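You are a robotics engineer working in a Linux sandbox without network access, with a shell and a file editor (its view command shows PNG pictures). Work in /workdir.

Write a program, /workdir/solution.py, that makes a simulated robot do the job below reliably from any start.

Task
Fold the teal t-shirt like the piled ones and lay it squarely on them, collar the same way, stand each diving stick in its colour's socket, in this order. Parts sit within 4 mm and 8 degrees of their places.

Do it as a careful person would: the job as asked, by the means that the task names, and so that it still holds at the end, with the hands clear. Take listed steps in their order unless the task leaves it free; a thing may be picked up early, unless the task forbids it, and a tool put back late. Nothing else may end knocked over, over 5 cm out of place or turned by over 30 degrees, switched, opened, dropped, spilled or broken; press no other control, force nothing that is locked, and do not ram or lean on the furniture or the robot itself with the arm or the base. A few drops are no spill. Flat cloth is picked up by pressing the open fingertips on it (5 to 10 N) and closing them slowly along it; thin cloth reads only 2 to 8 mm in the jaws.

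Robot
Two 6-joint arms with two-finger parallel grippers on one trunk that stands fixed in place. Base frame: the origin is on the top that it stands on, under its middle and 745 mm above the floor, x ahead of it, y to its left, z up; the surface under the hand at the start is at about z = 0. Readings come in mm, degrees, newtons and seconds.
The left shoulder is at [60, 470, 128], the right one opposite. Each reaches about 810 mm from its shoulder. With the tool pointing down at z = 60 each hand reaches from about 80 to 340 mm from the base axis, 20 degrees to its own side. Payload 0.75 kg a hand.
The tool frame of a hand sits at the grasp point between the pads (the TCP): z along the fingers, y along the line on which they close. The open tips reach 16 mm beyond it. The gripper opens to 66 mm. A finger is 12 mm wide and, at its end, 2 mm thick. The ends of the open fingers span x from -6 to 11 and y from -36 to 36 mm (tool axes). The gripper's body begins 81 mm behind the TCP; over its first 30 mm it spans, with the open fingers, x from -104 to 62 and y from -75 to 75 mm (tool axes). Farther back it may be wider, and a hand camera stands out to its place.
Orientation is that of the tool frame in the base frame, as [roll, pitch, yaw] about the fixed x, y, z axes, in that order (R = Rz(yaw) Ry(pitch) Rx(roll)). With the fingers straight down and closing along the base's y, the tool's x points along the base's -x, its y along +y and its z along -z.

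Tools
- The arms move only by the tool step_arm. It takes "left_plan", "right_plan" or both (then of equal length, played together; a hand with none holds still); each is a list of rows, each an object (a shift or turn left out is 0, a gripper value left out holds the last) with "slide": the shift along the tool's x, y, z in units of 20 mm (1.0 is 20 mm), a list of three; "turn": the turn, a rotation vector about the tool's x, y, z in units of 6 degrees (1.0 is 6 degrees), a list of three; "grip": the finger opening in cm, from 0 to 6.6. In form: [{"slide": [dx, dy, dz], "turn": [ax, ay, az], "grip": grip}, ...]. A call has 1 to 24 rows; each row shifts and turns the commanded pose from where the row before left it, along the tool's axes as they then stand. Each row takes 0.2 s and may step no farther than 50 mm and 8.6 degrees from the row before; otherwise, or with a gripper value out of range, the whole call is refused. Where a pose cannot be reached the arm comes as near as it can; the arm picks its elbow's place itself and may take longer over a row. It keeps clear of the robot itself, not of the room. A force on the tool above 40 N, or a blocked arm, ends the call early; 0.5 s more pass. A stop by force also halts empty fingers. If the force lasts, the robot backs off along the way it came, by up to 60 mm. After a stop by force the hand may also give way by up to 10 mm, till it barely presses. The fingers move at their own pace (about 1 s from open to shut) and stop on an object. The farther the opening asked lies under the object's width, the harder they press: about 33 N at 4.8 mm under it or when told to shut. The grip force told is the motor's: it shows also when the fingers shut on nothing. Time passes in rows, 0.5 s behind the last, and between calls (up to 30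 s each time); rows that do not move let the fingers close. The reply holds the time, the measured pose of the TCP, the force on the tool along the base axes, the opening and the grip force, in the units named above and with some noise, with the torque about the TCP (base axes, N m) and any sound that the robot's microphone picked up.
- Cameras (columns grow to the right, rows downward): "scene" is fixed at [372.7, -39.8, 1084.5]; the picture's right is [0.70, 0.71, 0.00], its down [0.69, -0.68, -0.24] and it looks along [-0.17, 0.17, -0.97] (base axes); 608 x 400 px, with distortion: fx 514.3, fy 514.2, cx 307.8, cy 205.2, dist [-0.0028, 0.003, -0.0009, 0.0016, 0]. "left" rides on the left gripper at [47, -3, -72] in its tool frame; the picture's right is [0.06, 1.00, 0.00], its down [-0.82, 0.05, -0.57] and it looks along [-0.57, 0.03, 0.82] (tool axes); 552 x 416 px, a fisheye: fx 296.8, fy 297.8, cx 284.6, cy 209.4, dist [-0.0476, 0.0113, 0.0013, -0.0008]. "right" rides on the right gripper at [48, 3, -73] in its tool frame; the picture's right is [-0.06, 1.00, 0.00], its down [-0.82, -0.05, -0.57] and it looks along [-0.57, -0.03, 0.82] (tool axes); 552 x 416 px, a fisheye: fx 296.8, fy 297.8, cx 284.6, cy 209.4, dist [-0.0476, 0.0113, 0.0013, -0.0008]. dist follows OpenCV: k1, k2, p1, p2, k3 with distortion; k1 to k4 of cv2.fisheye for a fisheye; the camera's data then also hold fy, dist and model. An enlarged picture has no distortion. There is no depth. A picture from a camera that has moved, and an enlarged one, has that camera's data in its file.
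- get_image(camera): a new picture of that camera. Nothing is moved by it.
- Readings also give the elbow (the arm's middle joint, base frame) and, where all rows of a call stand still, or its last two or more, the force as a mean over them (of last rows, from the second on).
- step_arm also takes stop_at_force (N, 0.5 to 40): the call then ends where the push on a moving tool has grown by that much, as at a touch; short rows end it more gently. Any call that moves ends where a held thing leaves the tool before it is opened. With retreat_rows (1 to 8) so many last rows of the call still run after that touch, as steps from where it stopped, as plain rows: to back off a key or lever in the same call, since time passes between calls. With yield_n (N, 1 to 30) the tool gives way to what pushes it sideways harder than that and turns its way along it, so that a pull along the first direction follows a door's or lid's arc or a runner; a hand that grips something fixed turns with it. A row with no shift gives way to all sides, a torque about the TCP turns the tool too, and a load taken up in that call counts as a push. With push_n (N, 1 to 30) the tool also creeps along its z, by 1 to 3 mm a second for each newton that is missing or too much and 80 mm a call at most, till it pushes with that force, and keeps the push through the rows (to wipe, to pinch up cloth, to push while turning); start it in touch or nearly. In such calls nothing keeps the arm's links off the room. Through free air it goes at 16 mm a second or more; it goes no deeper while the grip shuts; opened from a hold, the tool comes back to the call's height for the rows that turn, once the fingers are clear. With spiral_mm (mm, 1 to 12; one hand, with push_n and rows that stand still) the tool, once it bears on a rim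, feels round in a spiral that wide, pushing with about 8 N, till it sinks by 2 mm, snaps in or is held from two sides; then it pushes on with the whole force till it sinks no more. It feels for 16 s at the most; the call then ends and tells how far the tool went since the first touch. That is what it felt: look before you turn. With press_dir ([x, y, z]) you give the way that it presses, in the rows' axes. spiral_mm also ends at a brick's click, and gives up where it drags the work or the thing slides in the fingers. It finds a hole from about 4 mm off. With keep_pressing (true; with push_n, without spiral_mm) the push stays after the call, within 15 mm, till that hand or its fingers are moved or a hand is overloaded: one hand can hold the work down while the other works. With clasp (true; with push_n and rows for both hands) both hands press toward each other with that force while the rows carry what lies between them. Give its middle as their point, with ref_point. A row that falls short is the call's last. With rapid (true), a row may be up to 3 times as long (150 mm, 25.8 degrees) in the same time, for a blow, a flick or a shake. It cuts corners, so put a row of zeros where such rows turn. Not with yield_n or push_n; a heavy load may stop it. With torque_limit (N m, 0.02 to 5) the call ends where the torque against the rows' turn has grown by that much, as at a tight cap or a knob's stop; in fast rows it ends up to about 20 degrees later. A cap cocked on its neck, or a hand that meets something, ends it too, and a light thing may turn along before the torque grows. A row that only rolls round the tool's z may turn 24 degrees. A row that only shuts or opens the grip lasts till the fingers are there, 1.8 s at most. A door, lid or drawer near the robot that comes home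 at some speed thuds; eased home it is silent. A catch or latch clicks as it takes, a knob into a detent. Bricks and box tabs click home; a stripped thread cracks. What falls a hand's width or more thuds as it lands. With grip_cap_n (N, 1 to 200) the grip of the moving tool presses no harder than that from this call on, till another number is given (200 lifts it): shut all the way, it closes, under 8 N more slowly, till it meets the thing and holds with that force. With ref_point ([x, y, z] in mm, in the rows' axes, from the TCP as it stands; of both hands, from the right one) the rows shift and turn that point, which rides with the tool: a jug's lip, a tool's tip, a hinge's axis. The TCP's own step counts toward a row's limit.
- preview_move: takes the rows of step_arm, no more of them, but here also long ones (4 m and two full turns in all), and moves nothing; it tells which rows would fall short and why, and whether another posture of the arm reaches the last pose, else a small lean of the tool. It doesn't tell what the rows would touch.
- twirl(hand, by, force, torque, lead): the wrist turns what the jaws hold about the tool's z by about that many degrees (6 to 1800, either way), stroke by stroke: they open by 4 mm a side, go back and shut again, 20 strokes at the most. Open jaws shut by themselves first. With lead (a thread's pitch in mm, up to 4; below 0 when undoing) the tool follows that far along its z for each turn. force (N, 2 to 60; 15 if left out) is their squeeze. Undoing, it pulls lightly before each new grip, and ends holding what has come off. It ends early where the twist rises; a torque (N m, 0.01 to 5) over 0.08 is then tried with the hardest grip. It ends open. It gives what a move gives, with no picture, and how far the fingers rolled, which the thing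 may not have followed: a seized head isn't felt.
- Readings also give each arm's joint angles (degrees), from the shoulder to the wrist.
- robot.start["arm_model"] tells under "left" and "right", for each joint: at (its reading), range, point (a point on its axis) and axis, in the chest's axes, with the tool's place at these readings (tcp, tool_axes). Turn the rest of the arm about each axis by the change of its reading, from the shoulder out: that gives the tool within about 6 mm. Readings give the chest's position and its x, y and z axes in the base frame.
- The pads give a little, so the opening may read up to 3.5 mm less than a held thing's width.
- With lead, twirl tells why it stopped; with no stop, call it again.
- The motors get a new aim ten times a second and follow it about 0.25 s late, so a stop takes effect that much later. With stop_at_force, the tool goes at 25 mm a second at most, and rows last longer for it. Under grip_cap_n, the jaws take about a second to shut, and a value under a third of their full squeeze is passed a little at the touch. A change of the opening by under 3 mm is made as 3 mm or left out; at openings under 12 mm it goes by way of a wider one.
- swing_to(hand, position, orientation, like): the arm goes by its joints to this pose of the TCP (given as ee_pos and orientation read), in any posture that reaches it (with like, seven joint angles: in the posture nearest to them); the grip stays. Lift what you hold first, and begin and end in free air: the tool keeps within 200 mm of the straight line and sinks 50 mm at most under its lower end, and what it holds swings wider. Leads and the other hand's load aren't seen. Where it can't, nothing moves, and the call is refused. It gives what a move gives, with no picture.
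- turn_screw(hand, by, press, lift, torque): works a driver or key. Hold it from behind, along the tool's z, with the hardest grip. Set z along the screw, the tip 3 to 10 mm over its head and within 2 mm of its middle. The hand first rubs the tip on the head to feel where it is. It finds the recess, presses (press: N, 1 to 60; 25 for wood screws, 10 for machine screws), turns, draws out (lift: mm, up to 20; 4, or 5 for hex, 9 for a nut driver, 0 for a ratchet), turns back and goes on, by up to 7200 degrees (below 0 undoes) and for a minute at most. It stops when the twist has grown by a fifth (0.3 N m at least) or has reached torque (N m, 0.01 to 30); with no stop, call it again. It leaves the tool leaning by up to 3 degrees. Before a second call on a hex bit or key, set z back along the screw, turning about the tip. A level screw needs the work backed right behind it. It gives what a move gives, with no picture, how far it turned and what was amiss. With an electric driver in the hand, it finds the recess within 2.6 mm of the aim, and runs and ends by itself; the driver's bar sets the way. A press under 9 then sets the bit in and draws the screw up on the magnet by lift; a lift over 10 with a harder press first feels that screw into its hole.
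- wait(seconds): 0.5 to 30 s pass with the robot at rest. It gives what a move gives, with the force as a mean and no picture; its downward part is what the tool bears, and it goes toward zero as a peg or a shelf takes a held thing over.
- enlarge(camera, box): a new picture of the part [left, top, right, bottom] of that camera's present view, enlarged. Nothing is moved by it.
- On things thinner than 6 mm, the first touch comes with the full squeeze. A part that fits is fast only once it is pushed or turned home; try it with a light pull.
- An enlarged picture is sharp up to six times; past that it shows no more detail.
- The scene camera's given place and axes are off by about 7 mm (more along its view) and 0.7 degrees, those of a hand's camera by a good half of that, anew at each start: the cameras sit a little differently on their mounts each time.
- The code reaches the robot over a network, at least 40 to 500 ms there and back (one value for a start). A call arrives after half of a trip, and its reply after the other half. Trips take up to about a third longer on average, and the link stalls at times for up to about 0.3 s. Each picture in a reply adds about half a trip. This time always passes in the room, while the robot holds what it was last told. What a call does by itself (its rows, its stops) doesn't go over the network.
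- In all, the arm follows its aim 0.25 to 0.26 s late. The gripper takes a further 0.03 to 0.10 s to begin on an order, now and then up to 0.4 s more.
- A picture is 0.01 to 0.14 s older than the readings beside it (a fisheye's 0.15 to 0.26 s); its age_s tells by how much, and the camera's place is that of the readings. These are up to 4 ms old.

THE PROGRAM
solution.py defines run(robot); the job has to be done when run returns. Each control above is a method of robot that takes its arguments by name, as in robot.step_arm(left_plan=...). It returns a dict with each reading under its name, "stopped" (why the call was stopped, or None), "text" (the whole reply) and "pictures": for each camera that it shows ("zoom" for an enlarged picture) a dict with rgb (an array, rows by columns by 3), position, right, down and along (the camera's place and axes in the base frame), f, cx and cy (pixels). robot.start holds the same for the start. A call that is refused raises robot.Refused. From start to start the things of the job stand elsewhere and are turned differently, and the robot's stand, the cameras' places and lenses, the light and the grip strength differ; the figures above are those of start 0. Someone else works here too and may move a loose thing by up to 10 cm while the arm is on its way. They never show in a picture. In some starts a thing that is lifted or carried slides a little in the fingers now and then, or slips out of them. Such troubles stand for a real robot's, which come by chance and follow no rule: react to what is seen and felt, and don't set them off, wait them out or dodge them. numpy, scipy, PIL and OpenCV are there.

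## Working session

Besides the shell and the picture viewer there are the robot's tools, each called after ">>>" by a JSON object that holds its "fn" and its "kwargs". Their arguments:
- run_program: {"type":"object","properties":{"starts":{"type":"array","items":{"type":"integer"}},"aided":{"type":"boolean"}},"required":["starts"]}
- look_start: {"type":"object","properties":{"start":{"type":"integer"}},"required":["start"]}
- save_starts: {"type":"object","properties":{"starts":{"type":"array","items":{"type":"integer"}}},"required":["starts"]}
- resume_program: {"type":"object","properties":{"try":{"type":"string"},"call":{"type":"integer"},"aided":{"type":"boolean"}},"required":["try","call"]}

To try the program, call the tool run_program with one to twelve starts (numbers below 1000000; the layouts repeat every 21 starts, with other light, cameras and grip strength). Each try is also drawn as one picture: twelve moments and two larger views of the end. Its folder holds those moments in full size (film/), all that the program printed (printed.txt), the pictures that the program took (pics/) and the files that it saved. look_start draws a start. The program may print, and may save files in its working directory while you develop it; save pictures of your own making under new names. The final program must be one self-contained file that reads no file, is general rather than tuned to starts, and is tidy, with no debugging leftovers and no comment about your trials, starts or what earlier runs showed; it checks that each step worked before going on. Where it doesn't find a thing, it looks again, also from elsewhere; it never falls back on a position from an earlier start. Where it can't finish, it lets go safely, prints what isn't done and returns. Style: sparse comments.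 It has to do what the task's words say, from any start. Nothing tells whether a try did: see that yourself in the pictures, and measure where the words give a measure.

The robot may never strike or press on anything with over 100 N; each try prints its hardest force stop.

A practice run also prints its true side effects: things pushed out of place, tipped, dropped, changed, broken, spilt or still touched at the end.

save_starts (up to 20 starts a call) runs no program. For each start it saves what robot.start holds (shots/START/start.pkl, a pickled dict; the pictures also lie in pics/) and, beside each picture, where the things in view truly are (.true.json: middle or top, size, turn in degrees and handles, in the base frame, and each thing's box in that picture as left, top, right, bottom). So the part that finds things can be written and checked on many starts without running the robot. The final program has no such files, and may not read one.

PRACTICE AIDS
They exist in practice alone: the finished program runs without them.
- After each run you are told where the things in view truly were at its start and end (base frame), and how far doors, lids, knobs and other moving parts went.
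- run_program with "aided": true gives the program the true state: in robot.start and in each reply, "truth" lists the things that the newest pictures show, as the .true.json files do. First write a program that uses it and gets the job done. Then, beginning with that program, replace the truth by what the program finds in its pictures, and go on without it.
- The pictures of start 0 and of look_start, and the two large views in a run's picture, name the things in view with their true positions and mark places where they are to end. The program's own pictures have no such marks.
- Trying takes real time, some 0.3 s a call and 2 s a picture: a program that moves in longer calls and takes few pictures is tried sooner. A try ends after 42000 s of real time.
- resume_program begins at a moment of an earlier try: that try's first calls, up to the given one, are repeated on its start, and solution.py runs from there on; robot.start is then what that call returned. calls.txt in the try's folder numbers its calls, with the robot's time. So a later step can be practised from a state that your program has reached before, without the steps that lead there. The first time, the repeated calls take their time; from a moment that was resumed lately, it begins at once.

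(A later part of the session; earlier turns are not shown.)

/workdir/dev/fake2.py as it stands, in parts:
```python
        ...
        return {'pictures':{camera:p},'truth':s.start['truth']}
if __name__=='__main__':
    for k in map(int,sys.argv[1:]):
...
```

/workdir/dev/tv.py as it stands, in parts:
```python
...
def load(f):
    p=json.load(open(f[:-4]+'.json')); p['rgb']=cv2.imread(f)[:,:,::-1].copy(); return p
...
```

```bash
cd /workdir; grep -hE "calib|mark" runs/011_start*/log.txt | cut -c1-330; sed -n 3,16p runs/011_start0/log.txt | cut -c1-200; echo; sed -n 3,60p runs/011_start27/log.txt | cut -c1-420 | sed "s/'name'.*'centre'//; s/'size': \[16.0, 19.0, 120.0\],//" | head -50
```

```text
[35 t=53.0 r=229] calibrated {'left': 60, 'right': 49} [0.7, 0.6, -0.8, -2.8, -0.5, 0.4, 3.0, -1.5, -8.3, -0.2, 0.4, 0.2] [-2.0, -0.2, 0.5, 4.0, 0.8, -3.0, 1.8, 0.4, -3.4, 0.1, 0.0, -0.1] res 0.4
[35 t=53.0 r=229]   mark errors [[6, 2, 1], [5, 3, 5], [5, 2, 2], [5, 3, 1], [5, 2, 6], [5, 3, 7], [4, 3, 0], [4, 2, 0], [6, 2, 0], [4, 3, 0], [4, 2, 0], [3, 3, 0]]
[33 t=50.6 r=219] calibrated {'left': 50, 'right': 59} [0.3, 0.3, 0.2, -2.3, 0.4, -3.6, 0.6, -2.6, 3.8, -0.5, 0.1, 0.1] [-0.1, 0.2, -0.2, 0.6, 0.2, -0.8, -1.7, 1.0, -0.8, -0.1, 0.4, 0.3] res 0.4
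[33 t=50.6 r=219]   mark errors [[0, 3, 0], [-1, 3, 2], [-1, 3, 0], [-1, 2, -1], [0, 4, 4], [0, 3, 3], [0, 3, 0], [0, 3, 0], [0, 2, 0], [1, 4, 0], [0, 3, 0], [-1, 4, 0]]
[34 t=49.8 r=230] calibrated {'left': 48, 'right': 39} [0.3, 0.1, -0.1, -1.1, -2.4, -0.4, 2.0, -1.8, 2.5, -0.1, 0.1, 0.0] [-1.7, 1.1, -1.9, 0.8, 5.7, -2.4, -3.4, 3.0, 0.1, -0.2, 0.5, 0.4] res 0.5
[34 t=49.8 r=230]   mark errors [[10, 0, 0], [9, 1, 3], [9, 1, 0], [9, 1, 0], [10, 2, 5], [10, 2, 4], [10, 0, 0], [9, 0, 0], [10, 0, 0], [10, 0, 0], [9, 0, 0], [10, 0, 0]]
[32 t=45.2 r=210] calibrated {'left': 53, 'right': 45} [-0.7, 0.4, 0.1, -0.4, 0.4, -0.1, -1.1, -5.1, 0.1, 0.1, -0.1, -0.1] [-0.2, 0.1, -0.2, 2.9, -2.7, -3.9, -1.8, 0.2, -3.0, 0.1, 0.2, 0.1] res 0.4
[32 t=45.2 r=210]   mark errors [[-2, 4, 1], [-3, 2, 4], [-2, 3, 1], [-2, 2, 1], [-3, 5, 5], [-3, 5, 5], [-3, 6, 0], [1, 6, 0], [-1, 5, 0], [1, 7, 0], [-2, 6, 0], [0, 8, 0]]
[33 t=55.6 r=230] calibrated {'left': 51, 'right': 64} [0.8, 0.1, 0.2, -2.4, -2.6, -3.5, 1.2, -1.0, 2.3, -0.3, 0.3, 0.3] [0.3, 0.3, -0.4, -0.2, -1.7, 0.3, 1.4, -0.7, -0.5, 0.5, 0.2, 0.1] res 0.4
[33 t=55.6 r=230]   mark errors [[8, 0, 2], [7, 1, 3], [8, 0, 2], [7, 0, 1], [9, 0, 6], [8, 1, 5], [8, 1, 0], [8, 1, 0], [8, 0, 0], [8, -1, 0], [7, 0, 0], [7, -1, 0]]
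[35 t=48.6 r=205] calibrated {'left': 59, 'right': 51} [1.2, 0.6, -0.1, -3.5, 1.5, -0.1, 2.1, -0.5, -0.6, -0.4, 0.3, 0.1] [0.2, 0.2, -0.1, -1.2, 1.6, -1.6, -0.5, 1.1, -0.1, 0.1, 0.6, 0.4] res 0.5
[35 t=48.6 r=205]   mark errors [[-4, 1, 2], [-5, 2, 2], [-5, 1, 1], [-5, 1, 1], [-4, 2, 4], [-5, 2, 4], [-5, 1, 0], [-5, 1, 0], [-4, 1, 0], [-4, 1, 0], [-6, 1, 0], [-6, 0, 0]]
[38 t=74.7 r=292] plan pink [19, 17, 15, -1, 9, 15]
[40 t=80.4 r=305] over l:[419, 442, 27] F[2, 0, 4] w36.0 g0.0 
[41 t=82.7 r=311] touch l:[419, 441, 20] F[1, 1, 4] w36.0 g0.2 
[42 t=84.8 r=317] shut l:[419, 441, 21] F[2, 3, 7] w8.8 g33.2 
[46 t=91.2 r=338] plan yellow [14, 17, 15]
[48 t=96.5 r=351] over l:[530, 257, 26] F[1, 1, 4] w35.8 g0.0 
[49 t=98.8 r=360] touch l:[530, 257, 15] F[2, 0, 4] w35.8 g0.1 
[50 t=101.1 r=368] shut l:[530, 257, 17] F[-4, 1, 9] w12.2 g32.7 
[51 t=103.0 r=375] STOP l:[527, 258, 88] F[-5, 0, -2] w0.0 g25.5 stopped in row 3 (left hand): the held thing left the tool; the commanded pose is now the measured one
[53 t=109.9 r=396] high l:[300, 471, 245] F[10, 4, 0] w0.0 g26.0 
[55 t=113.8 r=410] plan green [0, 8, 15, -25, -18, -11]
[57 t=119.4 r=429] over l:[388, 270, 27] F[1, 0, 4] w36.0 g0.0 
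[58 t=121.6 r=437] touch l:[388, 270, 19] F[1, -1, 5] w36.0 g0.1 
[59 t=123.7 r=446] shut l:[388, 269, 20] F[0, 1, 8] w0.0 g26.0 

[36 t=76.0 r=289] plan pink [-10, -5, 13, 19, 17, 15]
[40 t=83.8 r=308] over l:[405, 297, 24] F[-4, -1, -3] w36.0 g0.0 
[41 t=86.3 r=313] touch l:[407, 297, 22] F[-2, 0, 4] w36.0 g0.1 
[42 t=88.5 r=322] shut l:[408, 297, 22] F[0, 0, 3] w0.0 g22.3 
[46 t=94.3 r=341] plan yellow [10, 17]
[48 t=99.4 r=355] over l:[525, 59, 26] F[4, -1, 4] w36.0 g0.0 
[49 t=101.8 r=363] touch l:[524, 59, 8] F[3, -2, 4] w36.0 g0.1 
[50 t=104.0 r=370] shut l:[523, 58, 8] F[5, -1, 5] w17.6 g28.0 
[51 t=105.7 r=377]    nudged left [522.9, 67.6, 230.0] [522.9, 67.6, 230.0] 8.0
[52 t=111.2 r=400] high l:[299, 261, 254] F[13, -3, 3] w17.6 g28.1 
[55 t=114.8 r=417] hover [0.1, 0.3, -1.1] [-0.0, 0.3, 0.0] {: [291.0, 259.0, 108.0],  'yaw': -140.0, 'tilt': 0, 'foot_top_z': [48.0, 168.0]}
[56 t=114.8 r=420]    true {: [291.0, 259.0, 107.0],  'yaw': -140.0, 'tilt': 1, 'foot_top_z': [47.0, 168.0]} [300.0, 261.1]
[57 t=133.8 r=509] pushed [293.7, 260.8, 30.0] t: 133.8 left_ee_pos: [302.1, 270.9, 147.0] left_orientation: [177.2, -59.5, -135.7] left_contact_force: [6.8, -5.1, 8.5] left_mean force: [1.93, -0.05, 9.51] left_wrist_torque: [-0.35, 0.01, 0.27] left_width: 15.2 left_grasp_force: 27.8 left_joint angles: [13.0, 13.3, 0.0, 108.6, 45.1, 99.4, 45.8]  .0, 106.2, 1.6, 102.9, -1.7] right_elbow: [-3.0, -417.9, 422.8] left joi
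[58 t=135.4 r=519] high l:[297, 266, 232] F[0, 0, -7] w15.2 g28.4 
[63 t=141.0 r=544] hover [-0.8, 0.5, -2.5] [-0.1, 0.1, 0.0] {: [292.0, 261.0, 110.0],  'yaw': -112.0, 'tilt': 3, 'foot_top_z': [49.0, 170.0]}
[64 t=141.0 r=547]    true {: [292.0, 261.0, 110.0],  'yaw': -112.0, 'tilt': 3, 'foot_top_z': [49.0, 170.0]} [300.0, 261.1]
[65 t=162.8 r=653] pushed [294.7, 260.5, -1.0] t: 162.8 left_ee_pos: [302.3, 269.2, 116.0] left_orientation: [178.1, -58.7, -138.7] left_contact_force: [17.1, -7.8, 9.2] left_mean force: [1.97, 0.38, 8.66] left_wrist_torque: [-0.03, 0.05, 0.06] left_width: 15.2 left_grasp_force: 27.9 left_joint angles: [14.0, 17.0, 0.0, 109.3, 43.4, 96.1, 41.5]  .0, 106.2, 1.6, 102.9, -1.7] right_elbow: [-3.0, -417.9, 422.8] left joi
[69 t=170.1 r=686] plan green [2, 15, 14]
[71 t=175.2 r=701] over l:[434, 76, 26] F[2, -2, 4] w36.0 g0.0 
[72 t=177.7 r=711] touch l:[433, 76, 13] F[2, -1, 4] w36.0 g0.2 
[73 t=179.9 r=719] shut l:[433, 76, 12] F[-2, 2, 4] w17.2 g28.4 
[76 t=188.3 r=756] high l:[251, 263, 255] F[9, -3, 3] w17.2 g28.0 
[81 t=194.2 r=784] hover [-1.1, 0.5, -1.9] [-0.1, -0.1, -0.3] {: [240.0, 259.0, 107.0],  'yaw': -100.0, 'tilt': 1, 'foot_top_z': [47.0, 168.0]}
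[82 t=194.2 r=786]    true {: [240.0, 259.0, 107.0],  'yaw': -100.0, 'tilt': 1, 'foot_top_z': [47.0, 168.0]} [249.0, 261.8]
[83 t=215.9 r=898] pushed [251.4, 263.2, 1.3] t: 215.9 left_ee_pos: [258.0, 277.0, 117.4] left_orientation: [170.9, -58.7, -91.4] left_contact_force: [-10.6, 5.0, 11.1] left_mean force: [0.76, 0.88, 9.24] left_wrist_torque: [-0.12, 0.34, -0.33] left_width: 17.2 left_grasp_force: 27.7 left_joint angles: [6.2, -6.8, 0.0, 142.0, 63.7, 72.4, 52.7]  0.0, 106.2, 1.6, 102.9, -1.7] right_elbow: [-3.0, -417.9, 422.8] left joi
[87 t=223.6 r=928] plan purple [1, 12, 9]
[89 t=228.7 r=941] over l:[480, 95, 27] F[4, -2, 4] w36.0 g0.0 
[90 t=231.1 r=949] touch l:[479, 95, 12] F[3, -2, 4] w36.0 g0.0 
[91 t=233.3 r=957] shut l:[479, 95, 11] F[3, -1, 5] w17.2 g28.0 
[93 t=239.6 r=985] high l:[243, 211, 255] F[2, -10, 3] w17.2 g28.1 
[98 t=245.3 r=1010] hover [0.9, -0.2, -1.7] [0.3, 0.0, -0.0] {: [246.0, 209.0, 109.0],  'yaw': -9.0, 'tilt': 0, 'foot_top_z': [49.0, 169.0]}
[99 t=245.3 r=1012]    true {: [246.0, 209.0, 109.0],  'yaw': -9.0, 'tilt': 0, 'foot_top_z': [49.0, 169.0]} [250.0, 211.0]
[100 t=251.4 r=1043] STOP l:[248, 212, 98] F[1, 2, -1] w17.2 g28.1 stopped in row 12 (left hand): it sank and bears again, or is held from two sides; the commanded pose is now the measured one
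[100 t=251.4 r=1043] pushed [251.1, 211.9, 1.7] t: 251.4 left_ee_pos: [240.3, 226.9, 107.9] left_orientation: [176.9, -54.9, -1.3] left_contact_force: [1.1, 1.5, -1.3] left_mean force: [-0.31, -1.16, 5.68] left_wrist_torque: [-0.12, 0.1, -0.26] left_width: 17.2 left_grasp_force: 28.1 left_joint angles: [85.7, -8.2, 0.0, 142.9, -68.8, 60.1, -51.9] 120.0, -220.0] the left tool went since the first touch: [0.4, -0.4, -2
[104 t=259.8 r=1081] plan red [18, 17, 14]
[106 t=265.3 r=1092] over l:[478, 237, 27] F[0, 0, 4] w36.0 g0.0 
[107 t=267.8 r=1098] touch l:[478, 237, 15] F[1, 0, 4] w36.0 g0.1 
[108 t=270.1 r=1106] shut l:[478, 237, 14] F[-2, 0, 4] w16.8 g27.8 
[110 t=276.8 r=1129] high l:[354, 264, 255] F[9, -3, 4] w16.4 g28.1 
[115 t=282.6 r=1156] hover [-0.8, 0.8, -2.7] [-0.3, 0.1, -0.1] {: [339.0, 260.0, 107.0],  'yaw': -147.0, 'tilt': 0, 'foot_top_z': [47.0, 167.0]}
[116 t=282.6 r=1159]    true {: [339.0, 260.0, 107.0],  'yaw': -147.0, 'tilt': 0, 'foot_top_z': [47.0, 167.0]} [349.5, 262.2]
[117 t=299.4 r=1240] STOP l:[349, 274, 123] F[3, 0, 0] w0.0 g21.9 stopped in row 12 (left hand): the held thing left the tool; the commanded pose is now the measured one
[117 t=299.4 r=1240] pushed [346.1, 271.2, 26.4] t: 299.4 left_ee_pos: [354.2, 281.0, 144.7] left_orientation: [176.8, -47.9, -135.4] left_contact_force: [2.8, 0.3, -0.2] left_mean force: [3.22, -0.19, 9.55] left_wrist_torque: [0.08, 0.13, -0.12] left_width: 0.0 left_grasp_force: 21.9 left_joint angles: [12.8, 16.6, 0.0, 96.9, 36.9, 98.1, 50.6] le bout the tool's z of: [220.0, -120.0] the left tool went since the fir
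[118 t=301.0 r=1246] high l:[353, 266, 243] F[-4, 1, -6] w0.0 g21.6 
[120 t=304.1 r=1259] plan blue [19, 16, 14]
[122 t=309.6 r=1274] over l:[523, 293, 26] F[2, 0, 4] w36.0 g0.0 
[123 t=312.1 r=1282] touch l:[523, 293, 14] F[2, -1, 3] w36.0 g0.1 
[124 t=314.5 r=1291] shut l:[523, 293, 15] F[3, 0, 6] w16.0 g27.8 
[125 t=316.3 r=1297] STOP l:[519, 293, 78] F[-5, -2, 0] w0.0 g22.1 stopped in row 3 (left hand): the held thing left the tool; the commanded pose is now the measured one
[126 t=321.4 r=1318] high l:[359, 216, 247] F[4, -1, 4] w0.0 g21.8 
```

```bash
cd /workdir; ls runs/011_start27/*.pkl | tr '\n' ' ' | sed 's#runs/011_start27/##g'; cat > dev/vt.py <<'EOF'
"""vt.py OUT COLS W files.pkl : tile raw views"""
import sys,pickle,cv2,numpy as np,os
def tile(ims,cols,W):
    ims=[cv2.resize(i,(W,int(i.shape[0]*W/i.shape[1])),interpolation=cv2.INTER_AREA if i.shape[1]>W else cv2.INTER_CUBIC) for i in ims]
    H=max(i.shape[0] for i in ims); ims=[np.pad(i,((0,H-i.shape[0]),(0,0),(0,0))) for i in ims]
    while len(ims)%cols: ims.append(np.zeros_like(ims[0]))
    return np.vstack([np.hstack(ims[i:i+cols]) for i in range(0,len(ims),cols)])
if __name__=='__main__':
    ims=[]
    for f in sys.argv[4:]:
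        im=pickle.load(open(f,'rb'))[0]['rgb'][...,::-1].copy(); cv2.putText(im,'/'.join(f.split('/')[-2:])[:-4],(3,14),0,.55,(0,0,255),1); ims.append(im)
    cv2.imwrite(sys.argv[1],tile(ims,int(sys.argv[2]),int(sys.argv[3])))
EOF
cd runs/011_start27; python ../../dev/vt.py ../../dev/t.png 3 520 v053.pkl v056.pkl v082.pkl v099.pkl v111.pkl v116.pkl; grep -E "pushed" log.txt | cut -c1-40; grep -E "hover|true|touch|shut" ../011_start12/log.txt | cut -c1-200| sed "s/'name'.*'centre'//; s/'size': \[16.0, 19.0, 120.0\],//"
```

```text
v003.pkl v005.pkl v007.pkl v009.pkl v011.pkl v013.pkl v015.pkl v017.pkl v021.pkl v023.pkl v025.pkl v027.pkl v029.pkl v031.pkl v033.pkl v036.pkl v046.pkl v053.pkl v056.pkl v059.pkl v064.pkl v069.pkl v077.pkl v082.pkl v087.pkl v094.pkl v099.pkl v104.pkl v111.pkl v116.pkl v120.pkl v128.pkl [57 t=133.8 r=509] pushed [293.7, 260.8,
[65 t=162.8 r=653] pushed [294.7, 260.5,
[83 t=215.9 r=898] pushed [251.4, 263.2,
[100 t=251.4 r=1043] pushed [251.1, 211.
[117 t=299.4 r=1240] pushed [346.1, 271.
[39 t=77.2 r=310] touch l:[411, 266, 19] F[2, 1, 5] w36.0 g0.1 
[40 t=79.3 r=319] shut l:[412, 265, 20] F[-1, 0, 6] w0.0 g25.7 
[47 t=91.7 r=363] touch l:[533, 93, 12] F[2, -1, 4] w36.0 g0.0 
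[48 t=93.8 r=372] shut l:[533, 92, 15] F[-7, 5, 9] w10.3 g32.8 
[56 t=111.6 r=440] touch l:[388, 68, 13] F[1, 0, 4] w36.0 g0.0 
[57 t=113.8 r=447] shut l:[389, 67, 18] F[-2, 3, 10] w10.8 g33.3 
[64 t=130.3 r=504] touch l:[473, 31, 11] F[2, -1, 5] w36.0 g0.2 
[65 t=132.3 r=513] shut l:[472, 31, 9] F[-3, 3, 4] w17.6 g33.3 
[70 t=141.7 r=556] hover [-0.0, -0.5, -0.5] [0.2, 0.0, -0.2] {: [244.0, 207.0, 109.0],  'yaw': -160.0, 'tilt': 1, 'foot_top_z': [49.0
[71 t=141.7 r=559]    true {: [244.0, 207.0, 109.0],  'yaw': -160.0, 'tilt': 1, 'foot_top_z': [49.0, 169.0]} [245.1, 211.7]
[72 t=162.7 r=660] pushed [237.9, 207.5, -0.7] t: 162.7 left_ee_pos: [254.4, 206.6, 110.4] left_orientation: [178.1, -56.4, -153.4] left_contact_force: [6.9, 0.4, 10.7] left_mean force: [1.14, 0.47, 8
[79 t=175.8 r=711] touch l:[470, 250, 16] F[2, 0, 4] w36.0 g0.1 
[80 t=177.9 r=721] shut l:[470, 249, 16] F[-2, 2, 8] w11.7 g32.9 
[87 t=194.3 r=780] touch l:[516, 267, 14] F[1, -1, 5] w36.0 g0.1 
[88 t=196.3 r=788] shut l:[517, 267, 15] F[-2, 2, 8] w12.3 g32.9 
```

View /workdir/dev/t.png

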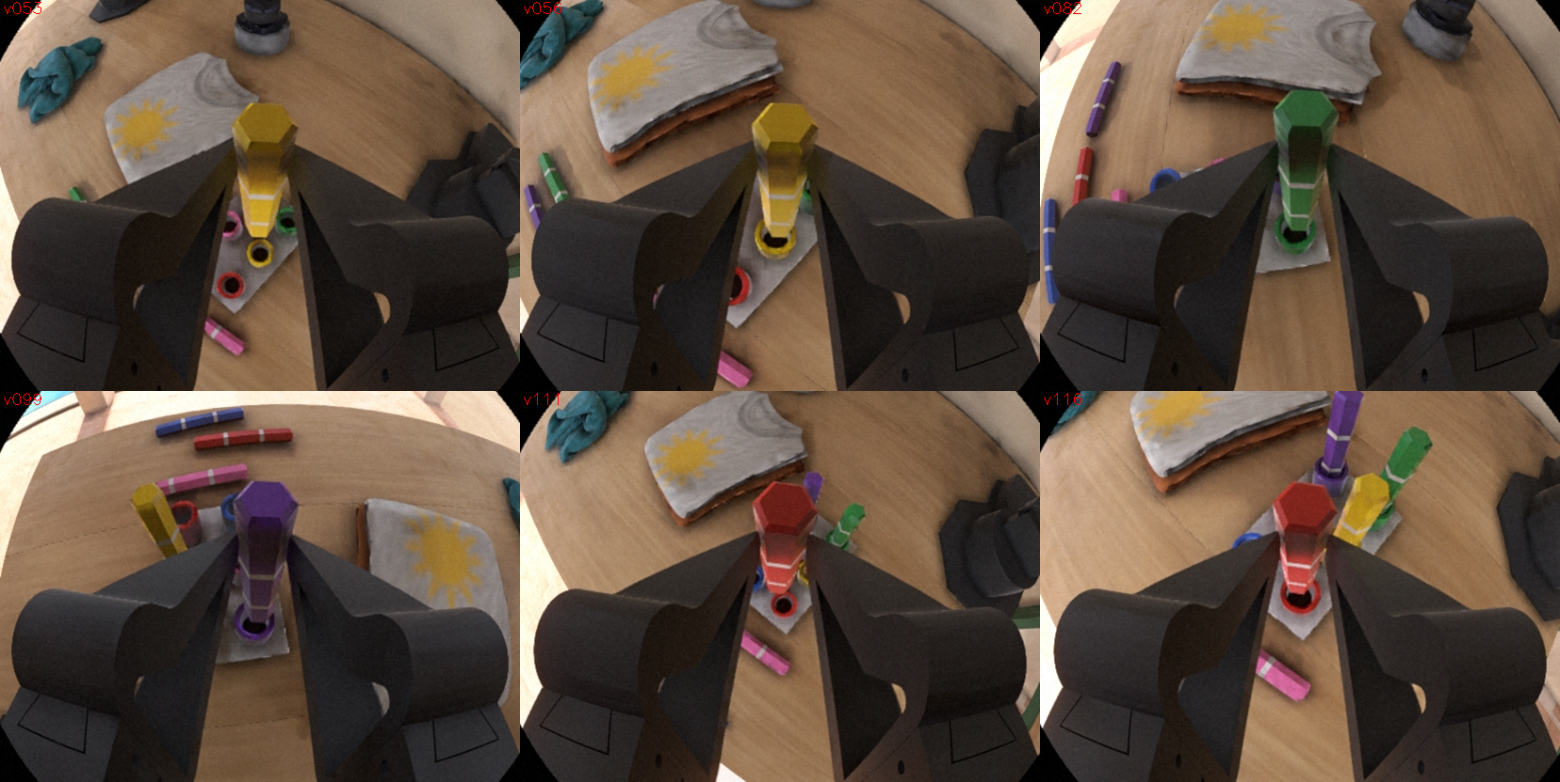

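```bash
cd /workdir; ls -la dev dev/src; wc -l dev/src/*
```

```text
dev:
total 11016
drwxr-xr-x 4 agent agent    4096 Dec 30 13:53 .
drwxr-xr-x 7 agent agent    4096 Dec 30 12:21 ..
drwxr-xr-x 2 agent agent    4096 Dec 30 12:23 __pycache__
-rw-r--r-- 1 agent agent     693 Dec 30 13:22 build.py
-rw-r--r-- 1 agent agent    1984 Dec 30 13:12 calan.py
-rw-r--r-- 1 agent agent    3221 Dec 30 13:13 calan2.py
-rw-r--r-- 1 agent agent    1188 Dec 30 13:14 calan3.py
-rw-r--r-- 1 agent agent    1488 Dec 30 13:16 colan.py
-rw-r--r-- 1 agent agent    1356 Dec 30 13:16 colan2.py
-rw-r--r-- 1 agent agent    2797 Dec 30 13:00 exp009.py
-rw-r--r-- 1 agent agent    2728 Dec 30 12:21 fake.py
-rw-r--r-- 1 agent agent    4693 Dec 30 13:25 fake2.py
-rw-r--r-- 1 agent agent   11549 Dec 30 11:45 lib.py
-rw-r--r-- 1 agent agent 2147197 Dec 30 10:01 m0.png
-rw-r--r-- 1 agent agent 2154477 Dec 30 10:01 m1.png
-rw-r--r-- 1 agent agent 2204274 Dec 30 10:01 m2.png
-rw-r--r-- 1 agent agent 1762862 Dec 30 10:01 m3.png
-rw-r--r-- 1 agent agent     439 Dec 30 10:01 mont.py
-rw-r--r-- 1 agent agent   33645 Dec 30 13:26 sol.py
drwxr-xr-x 2 agent agent    4096 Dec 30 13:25 src
-rw-r--r-- 1 agent agent 1739937 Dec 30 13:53 t.png
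-rw-r--r-- 1 agent agent  563342 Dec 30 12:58 t1.png
-rw-r--r-- 1 agent agent  564927 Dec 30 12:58 t2.png
-rw-r--r-- 1 agent agent    1015 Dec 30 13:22 t_cal.py
-rw-r--r-- 1 agent agent     606 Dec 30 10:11 tile.py
-rw-r--r-- 1 agent agent     572 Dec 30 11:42 tv.py
-rw-r--r-- 1 agent agent     772 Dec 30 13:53 vt.py
-rw-r--r-- 1 agent agent     483 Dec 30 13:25 x_sticks.py

dev/src:
total 48
drwxr-xr-x 2 agent agent  4096 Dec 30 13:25 .
drwxr-xr-x 4 agent agent  4096 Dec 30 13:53 ..
-rw-r--r-- 1 agent agent 17647 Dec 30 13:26 a_core.py
-rw-r--r-- 1 agent agent  6723 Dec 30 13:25 b_marks.py
-rw-r--r-- 1 agent agent  8918 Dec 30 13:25 e_sticks.py
  402 dev/src/a_core.py
  131 dev/src/b_marks.py
  172 dev/src/e_sticks.py
  705 total
```

```bash
cd /workdir/dev; cat src/a_core.py
```

```text
"""Fold the teal t-shirt onto the pile, then stand the diving sticks in their sockets.

Lengths are in mm, angles in degrees, places in the robot's base frame.
"""
import itertools

import cv2
import numpy as np
from scipy.optimize import least_squares
import os, pickle, time  #D


class Trouble(Exception):
    """A step that could not be carried out."""


# ---------------------------------------------------------------- geometry

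def vec(*v):
    return np.array(v[0] if len(v) == 1 else v, float)


UP = vec(0, 0, 1)
TOOL = vec([[0, 0, 1], [0, 1, 0], [-1, 0, 0]])
TIP = 16.0
norm = np.linalg.norm


def unit(v):
    return vec(v) / (norm(v) + 1e-12)


def at(p, z):
    return vec(p[0], p[1], z)


def heading(v):
    return np.degrees(np.arctan2(v[1], v[0]))


def bearing(angle):
    return vec(np.cos(np.radians(angle)), np.sin(np.radians(angle)))


def left_of(v):
    return vec(-v[1], v[0])


def wrap(angle, period=360):
    return (angle + period / 2) % period - period / 2


def spin(axis, angle):
    c, s = np.cos(np.radians(angle)), np.sin(np.radians(angle))
    if axis == "x":
        return np.array([[1, 0, 0], [0, c, -s], [0, s, c]])
    if axis == "y":
        return np.array([[c, 0, s], [0, 1, 0], [-s, 0, c]])
    return np.array([[c, -s, 0], [s, c, 0], [0, 0, 1]])


def turned(rotvec):
    return cv2.Rodrigues(np.radians(rotvec))[0]


def turn_between(a, b):
    """Rotation vector from frame a to frame b, in the axes of a."""
    return np.degrees(cv2.Rodrigues(a.T @ b)[0].ravel())


def aim(azimuth, dip, roll=0.0):
    """Tool frame pointing to an azimuth and below level; at roll 0 the camera is underneath."""
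    return spin("z", azimuth) @ spin("y", dip) @ spin("x", roll) @ TOOL


def blend(a, b, t):
    return a[0] + (b[0] - a[0]) * t, a[1] @ turned(turn_between(a[1], b[1]) * t)


def by_tips(tips, frame):
    return vec(tips) - frame[:, 2] * TIP, frame


def tips_of(pose):
    return pose[0] + pose[1][:, 2] * TIP


# ---------------------------------------------------------------- arms

class Arm:
    """Kinematics of one arm. `error` holds its joint offsets and its camera's mounting error."""

    UPPER, FORE, HAND, BEND = 305.9, 300.0, 199.7, 11.3
    LOW = vec(-172, -101, 6, -172, -101, -172)
    HIGH = vec(172, 67, 174, 172, 122, 172)
    LEEWAY = sorted(itertools.product(range(-60, 61, 4), range(-80, 81, 10)), key=lambda o: abs(o[0]) + abs(o[1]))

    def __init__(self, name, start):
        self.name = name
        self.shoulder = vec(start["chest position"]) + start["arm_model"][name]["point"][1]
        self.mirror = np.diag([1.0, -1.0 if name == "left" else 1.0, 1.0])
        self.error = np.zeros(12)

    def forward(self, q):
        base, lean = spin("z", q[0]), np.radians(q[1] + self.BEND)
        fore = base @ spin("y", q[1] + q[2] - 90)
        frame = fore @ spin("x", q[3]) @ spin("y", q[4]) @ spin("x", q[5]) @ TOOL
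        p = base @ vec(np.sin(lean), 0, np.cos(lean)) * self.UPPER
        p += fore[:, 0] * self.FORE + frame[:, 2] * self.HAND
        return self.shoulder + self.mirror @ p, self.mirror @ frame @ self.mirror

    def inverse(self, pose, near=None):
        frame = self.mirror @ pose[1] @ self.mirror
        wrist = self.mirror @ (pose[0] - self.shoulder) - frame[:, 2] * self.HAND
        r, d = np.hypot(*wrist[:2]), norm(wrist)
        if not 110 < d < self.UPPER + self.FORE - 4 or r < 60:
            return None
        lean = np.arctan2(r, wrist[2]) - np.arccos(
            (self.UPPER ** 2 + d * d - self.FORE ** 2) / (2 * self.UPPER * d))
        rise = np.degrees(np.arctan2(wrist[2] - self.UPPER * np.cos(lean), r - self.UPPER * np.sin(lean)))
        waist, lean = heading(wrist), np.degrees(lean) - self.BEND
        m = (spin("z", waist) @ spin("y", -rise)).T @ frame @ TOOL.T
        bend = np.degrees(np.arccos(np.clip(m[0, 0], -1, 1)))
        options = [vec(waist, lean, 90 - lean - rise, heading((-s * m[2, 0], s * m[1, 0])), s * bend,
                       heading((s * m[0, 2], s * m[0, 1]))) for s in (1, -1)]
        options = [q for q in options if (q >= self.LOW).all() and (q <= self.HIGH).all()]
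        near = np.zeros(6) if near is None else near
        return min(options, key=lambda q: np.abs(q - near)[3:] @ [2, 1, 1], default=None)

    def shifted(self, pose, q, offsets):
        """A pose that rides on the tool at joint angles q, once these are changed by offsets."""
        (p0, f0), (p1, f1) = self.forward(q), self.forward(q + offsets)
        return p1 + f1 @ f0.T @ (pose[0] - p0), f1 @ f0.T @ pose[1]

    def toward(self, p):
        return heading(vec(p[:2]) - self.shoulder[:2])

    def distance(self, p):
        return norm(vec(p[:2]) - self.shoulder[:2])

    def easy(self, pose):
        """Whether the pose is reached with some room at every joint."""
        q = self.inverse(pose)
        wrist = pose[0] - pose[1][:, 2] * self.HAND
        return (q is not None and 24 < q[2] < 166 and abs(q[3]) < 110 and abs(q[4]) < 118
                and abs(q[5]) < 160 and (abs(q[4]) > 20 or abs(q[3]) < 3) and self.distance(wrist) > 110)

    def pose_at(self, tips, dip=90, roll=0.0, azimuth=None):
        """Pose with the fingertips at a point and a dip as near to the asked one as can be."""
        azimuth = self.toward(tips) if azimuth is None else azimuth
        lowest = 38 if tips[2] < 40 else 38 - (tips[2] - 40) / 2
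        for option in sorted(np.arange(max(lowest, -50), 135, 2.0), key=lambda a: abs(a - dip)):
            pose = by_tips(tips, aim(azimuth, option, roll))
            if self.easy(pose):
                return pose
        return None

    def nearest(self, pose, near):
        """The pose itself or, out of reach, one that leans and shifts as little as it must; and its joints."""
        out = at(bearing(self.toward(pose[0])), 0)
        for lean, shift in self.LEEWAY:
            option = pose[0] + out * shift, turned(np.cross(UP, out) * lean) @ pose[1]
            q = self.inverse(option, near)
            if q is not None:
                return option, q
        raise Trouble(f"the {self.name} hand cannot reach {pose[0].round()}")

    def route(self, q, start, end, steps=30):
        """Poses from start to end: straight where the joints allow it, else by the joints."""
        poses, now = [], q
        for i in range(1, steps + 1):
            pose = blend(start, end, i / steps)
            step = self.inverse(pose, now)
            if step is not None and (np.abs(step - now).max() < 25 or max(abs(now[4]), abs(step[4])) < 12):
                now = step
            elif i > 3:
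                break
            poses.append(pose)
        else:
            return poses, now
        goal = self.nearest(end, q)[1]
        return [self.forward(q + (goal - q) * i / steps) for i in range(1, steps + 1)], goal


# ---------------------------------------------------------------- pictures

WOOD = vec(155, 125, 90)
COLOURS = {  # hue range, least saturation
    "pink": (315, 352, 0.33), "red": (354, 373, 0.55), "yellow": (38, 62, 0.60),
    "green": (85, 145, 0.33), "blue": (215, 245, 0.35), "purple": (255, 300, 0.35),
    "teal": (160, 208, 0.27),
}
FINGER = vec([3, 30, 19], [12, 30, 19], [12, 38, 19], [18, 80, -45], [-20, 85, -81], [-20, 33, -65], [-8, 30, 0])


class Grid:
    """A top view's raster: rows run along x, columns along y."""

    def __init__(self, low, high, step):
        self.low, self.step = vec(low[:2]), step
        self.xy = np.stack(np.meshgrid(np.arange(low[0], high[0], step), np.arange(low[1], high[1], step),
                                       indexing="ij"), -1)
        self.shape = self.xy.shape[:2]

    def places(self, pixels):
        return self.low + vec(pixels).reshape(-1, 2)[:, ::-1] * self.step

    def pixels(self, places):
        return (((vec(places)[..., :2] - self.low) / self.step)[..., ::-1]).round().astype(np.int32)

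    def fill(self, polygon):
        return cv2.fillPoly(np.zeros(self.shape, np.uint8), [self.pixels(polygon)], 1) > 0

    def disc(self, diameter):
        return cv2.getStructuringElement(cv2.MORPH_ELLIPSE, (int(diameter / self.step) | 1,) * 2)

    def outlines(self, mask):
        found = cv2.findContours(mask.astype(np.uint8), cv2.RETR_EXTERNAL, cv2.CHAIN_APPROX_NONE)[0]
        return [self.places(c) for c in sorted(found, key=cv2.contourArea, reverse=True)]


class View:
    """A hand camera's picture, with the fingers masked out."""

    def __init__(self, picture, arm, q, tool, opening=66):
        self.picture, self.arm, self.q = picture, arm, q
        self.given = vec(picture["position"]), np.column_stack([picture[k] for k in ("right", "down", "along")])
        self.clear = np.zeros(picture["rgb"].shape[:2], np.uint8)
        cv2.circle(self.clear, (round(picture["cx"]), round(picture["cy"])), round(picture["f"]), 1, -1)
        self.clear[[0, -1]] = self.clear[:, [0, -1]] = 0
        edge = np.vstack([np.linspace(a, b, 8) for a, b in zip(FINGER, np.roll(FINGER, -1, 0))])
        edge[:, 1] -= (66 - opening) / 2
        for side in (1, -1):
            outline = self.pixels(tool[0] + (edge * [1, side, 1]) @ tool[1].T, self.given)
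            cv2.fillPoly(self.clear, [outline.round().astype(np.int32)], 0)
        self.rgb = picture["rgb"].astype(np.float32)

    def pose(self, error=None):
        error = self.arm.error if error is None else error
        p, frame = self.arm.shifted(self.given, self.q, error[:6])
        return p + frame @ error[6:9], frame @ turned(error[9:])

    def pixels(self, points, pose=None):
        p, frame = pose or self.pose()
        x, y, z = ((vec(points).reshape(-1, 3) - p) @ frame).T
        r = np.hypot(x, y) + 1e-9
        angle = np.minimum(np.arctan2(r, z), 1.7)
        scale = angle * np.polyval([*self.picture["dist"][3::-1], 1], angle ** 2) / r
        return np.column_stack([x * scale * self.picture["f"] + self.picture["cx"],
                                y * scale * self.picture["fy"] + self.picture["cy"]])

    def top(self, grid, z):
        """The picture laid on the plane at height z, and where that plane is in sight."""
        points = np.dstack([grid.xy, np.full(grid.shape, z)])
        uv = self.pixels(points).astype(np.float32).reshape(*grid.shape, 2)
        return (cv2.remap(self.rgb, uv, None, cv2.INTER_LINEAR),
                cv2.remap(self.clear, uv, None, cv2.INTER_NEAREST) > 0)

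    def balance(self, gain):
        """White-balance on the table's wood, or with the given gain where little of it shows."""
        rgb, seen = self.top(Grid((120, -700), (500, 600), 10), 0)
        hue, saturation, value = cv2.cvtColor(rgb, cv2.COLOR_RGB2HSV).transpose(2, 0, 1)
        wood = seen & (np.abs(hue - 32) < 12) & (np.abs(saturation - 0.42) < 0.2) & (value > 60) & (value < 250)
        if wood.sum() > 300:
            gain = WOOD / np.median(rgb[wood], 0)
        self.rgb = (self.rgb * gain).astype(np.float32)
        return gain


def coloured(rgb, name):
    hue, saturation, value = cv2.cvtColor(rgb, cv2.COLOR_RGB2HSV).transpose(2, 0, 1)
    low, high, least = COLOURS[name]
    return ((hue - low) % 360 < high - low) & (saturation > least) & (value > 22)


def tidy(mask, grid, specks, gaps):
    mask = cv2.morphologyEx(mask.astype(np.uint8), cv2.MORPH_OPEN, grid.disc(specks))
    return cv2.morphologyEx(mask, cv2.MORPH_CLOSE, grid.disc(gaps)) > 0


def measure(outline):
    """Middle, long direction, length, width and area of an outline's convex hull."""
    hull = cv2.convexHull(outline.astype(np.float32))
    m = cv2.moments(hull)
    if m["m00"] < 1:
        return outline[0], vec(1, 0), 0.0, 0.0, 0.0
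    along = bearing(heading((m["mu20"] - m["mu02"], 2 * m["mu11"])) / 2)
    return (vec(m["m10"], m["m01"]) / m["m00"], along, np.ptp(outline @ along),
            np.ptp(outline @ left_of(along)), m["m00"])


# ---------------------------------------------------------------- robot

class Rig:
    """Moves the hands and takes pictures. Poses are true ones, corrected by the arms' calibration."""

    def __init__(self, robot):
        self.robot, self.last = robot, robot.start
        self.arms = {name: Arm(name, robot.start) for name in ("left", "right")}
        self.gain = {name: np.ones(3) for name in self.arms}
        self.calls, self.t0, self.truth = 0, time.time(), {t['name']: t for t in robot.start.get('truth', [])}  #D

    def log(self, *a):  #D
        with open('log.txt', 'a') as f:  #D
            print(f'[{self.calls} t={self.last["t"]} r={time.time() - self.t0:.0f}]', *[np.round(x, 1).tolist() if isinstance(x, (np.ndarray, float)) else x for x in a], file=f)  #D

    def state(self, tag, hands=('left', 'right')):  #D
        self.log(tag, *[f"{h[0]}:{tips_of(self.pose(h)).round().astype(int).tolist()} F{self.force(h).round().astype(int).tolist()} w{self.width(h)} g{self.last[h + '_grasp_force']}" for h in hands], (self.last['stopped'] or '')[:200])  #D

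    def joints(self, hand):
        return np.delete(vec(self.last[hand + "_joint angles"]), 2)

    def read_pose(self, hand):
        roll, pitch, yaw = self.last[hand + "_orientation"]
        return vec(self.last[hand + "_ee_pos"]), spin("z", yaw) @ spin("y", pitch) @ spin("x", roll)

    def pose(self, hand):
        arm = self.arms[hand]
        return arm.shifted(self.read_pose(hand), self.joints(hand), arm.error[:6])

    def tips(self, hand):
        return tips_of(self.pose(hand))

    def width(self, hand):
        return self.last[hand + "_width"]

    def force(self, hand):
        return vec(self.last[hand + "_contact_force"])

    def step(self, plans, **options):
        """Play rows; tells whether they ran to their end."""
        for i in range(0, len(next(iter(plans.values()))), 24):
            self.last = self.robot.step_arm(**{h + "_plan": rows[i:i + 24] for h, rows in plans.items()}, **options)
            self.calls += 1  #D
            self.truth.update({t['name']: t for t in self.last.get('truth', [])})  #D
            if self.last["stopped"]:
                self.state('STOP', plans)  #D
                return False
        return True

    def move(self, left=None, right=None, stride=47, rest=0, **options):
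        """Take each hand through its waypoints (place, frame[, opening]); both keep in step."""
        ways = {h: w if isinstance(w, list) else [w] for h, w in (("left", left), ("right", right)) if w is not None}
        now = {h: self.read_pose(h) for h in ways}
        q = {h: self.joints(h) for h in ways}
        plans = {h: [] for h in ways}
        for points in zip(*ways.values()):
            paths, cost = {}, 1e-4
            for h, point in zip(ways, points):
                arm = self.arms[h]
                end, goal = arm.nearest(point[:2], q[h])
                if norm(end[0] - point[0]) + norm(turn_between(end[1], point[1])) > 1: self.log('   nudged', h, point[0], end[0], norm(turn_between(end[1], point[1])))  #D
                path, q[h] = arm.route(q[h], now[h], arm.shifted(end, goal, -arm.error[:6]))
                paths[h] = [now[h]] + path
                cost = np.maximum(cost, [max(norm(a[0] - b[0]) / stride, norm(turn_between(a[1], b[1])) / 8.0)
                                         for a, b in zip(paths[h], path)])
            spent = np.r_[0, np.cumsum(cost)]
            for t in np.interp(np.linspace(0, spent[-1], int(spent[-1]) + 2)[1:], spent, np.arange(len(spent))):
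                i = min(int(t), len(cost) - 1)
                for h, point in zip(ways, points):
                    pose = blend(paths[h][i], paths[h][i + 1], t - i)
                    plans[h].append(row(now[h][1].T @ (pose[0] - now[h][0]), turn_between(now[h][1], pose[1]),
                                        *point[2:]))
                    now[h] = pose
        return self.step({h: rows + [row()] * rest for h, rows in plans.items()}, **options)

    def settle(self, tolerance=2.0, **goals):
        """Make up for the joints' sag and friction."""
        for _ in range(3):
            off = {h: goal[:2] for h, goal in goals.items() if norm(self.pose(h)[0] - goal[0]) > tolerance}
            if not off or not self.move(**off):
                break

    def grip(self, hands, opening, rows=3):
        return self.step({h: [row(opening=opening)] * rows for h in hands})

    def look(self, hand):
        r = self.robot.get_image(camera=hand)  #D
        self.calls += 1  #D
        self.truth.update({t['name']: t for t in r.get('truth', [])})  #D
        picture = r["pictures"][hand]  #D
        picture = self.robot.get_image(camera=hand)["pictures"][hand]  #F
        view = View(picture, self.arms[hand], self.joints(hand), self.read_pose(hand), self.width(hand))
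        self.gain[hand] = view.balance(self.gain[hand])
        pickle.dump((picture, hand, self.joints(hand), self.read_pose(hand), self.arms[hand].error, self.gain[hand], self.truth, self.width(hand)), open(f'v{self.calls:03d}.pkl', 'wb'))  #D
        return view


def row(slide=(0, 0, 0.02), turn=(0, 0, 0), opening=None):
    step = {"slide": [float(x) / 20 for x in slide], "turn": [float(x) / 6 for x in turn]}
    return step if opening is None else {**step, "grip": float(opening) / 10}


def viewing_pose(arm, target, distance, swing=0.0, slant=0.0, roll=0.0):
    """Tool pose that has the target in the part of the picture that the fingers leave free.

    The line of sight leans by slant from the vertical, away from the shoulder turned by swing.
    """
    azimuth = arm.toward(target) + swing
    sight = aim(azimuth, 90 - slant, roll)
    frame = sight @ spin("y", 15)
    return vec(target) - sight[:, 2] * distance - frame @ vec(47, 0, -72), frame
```

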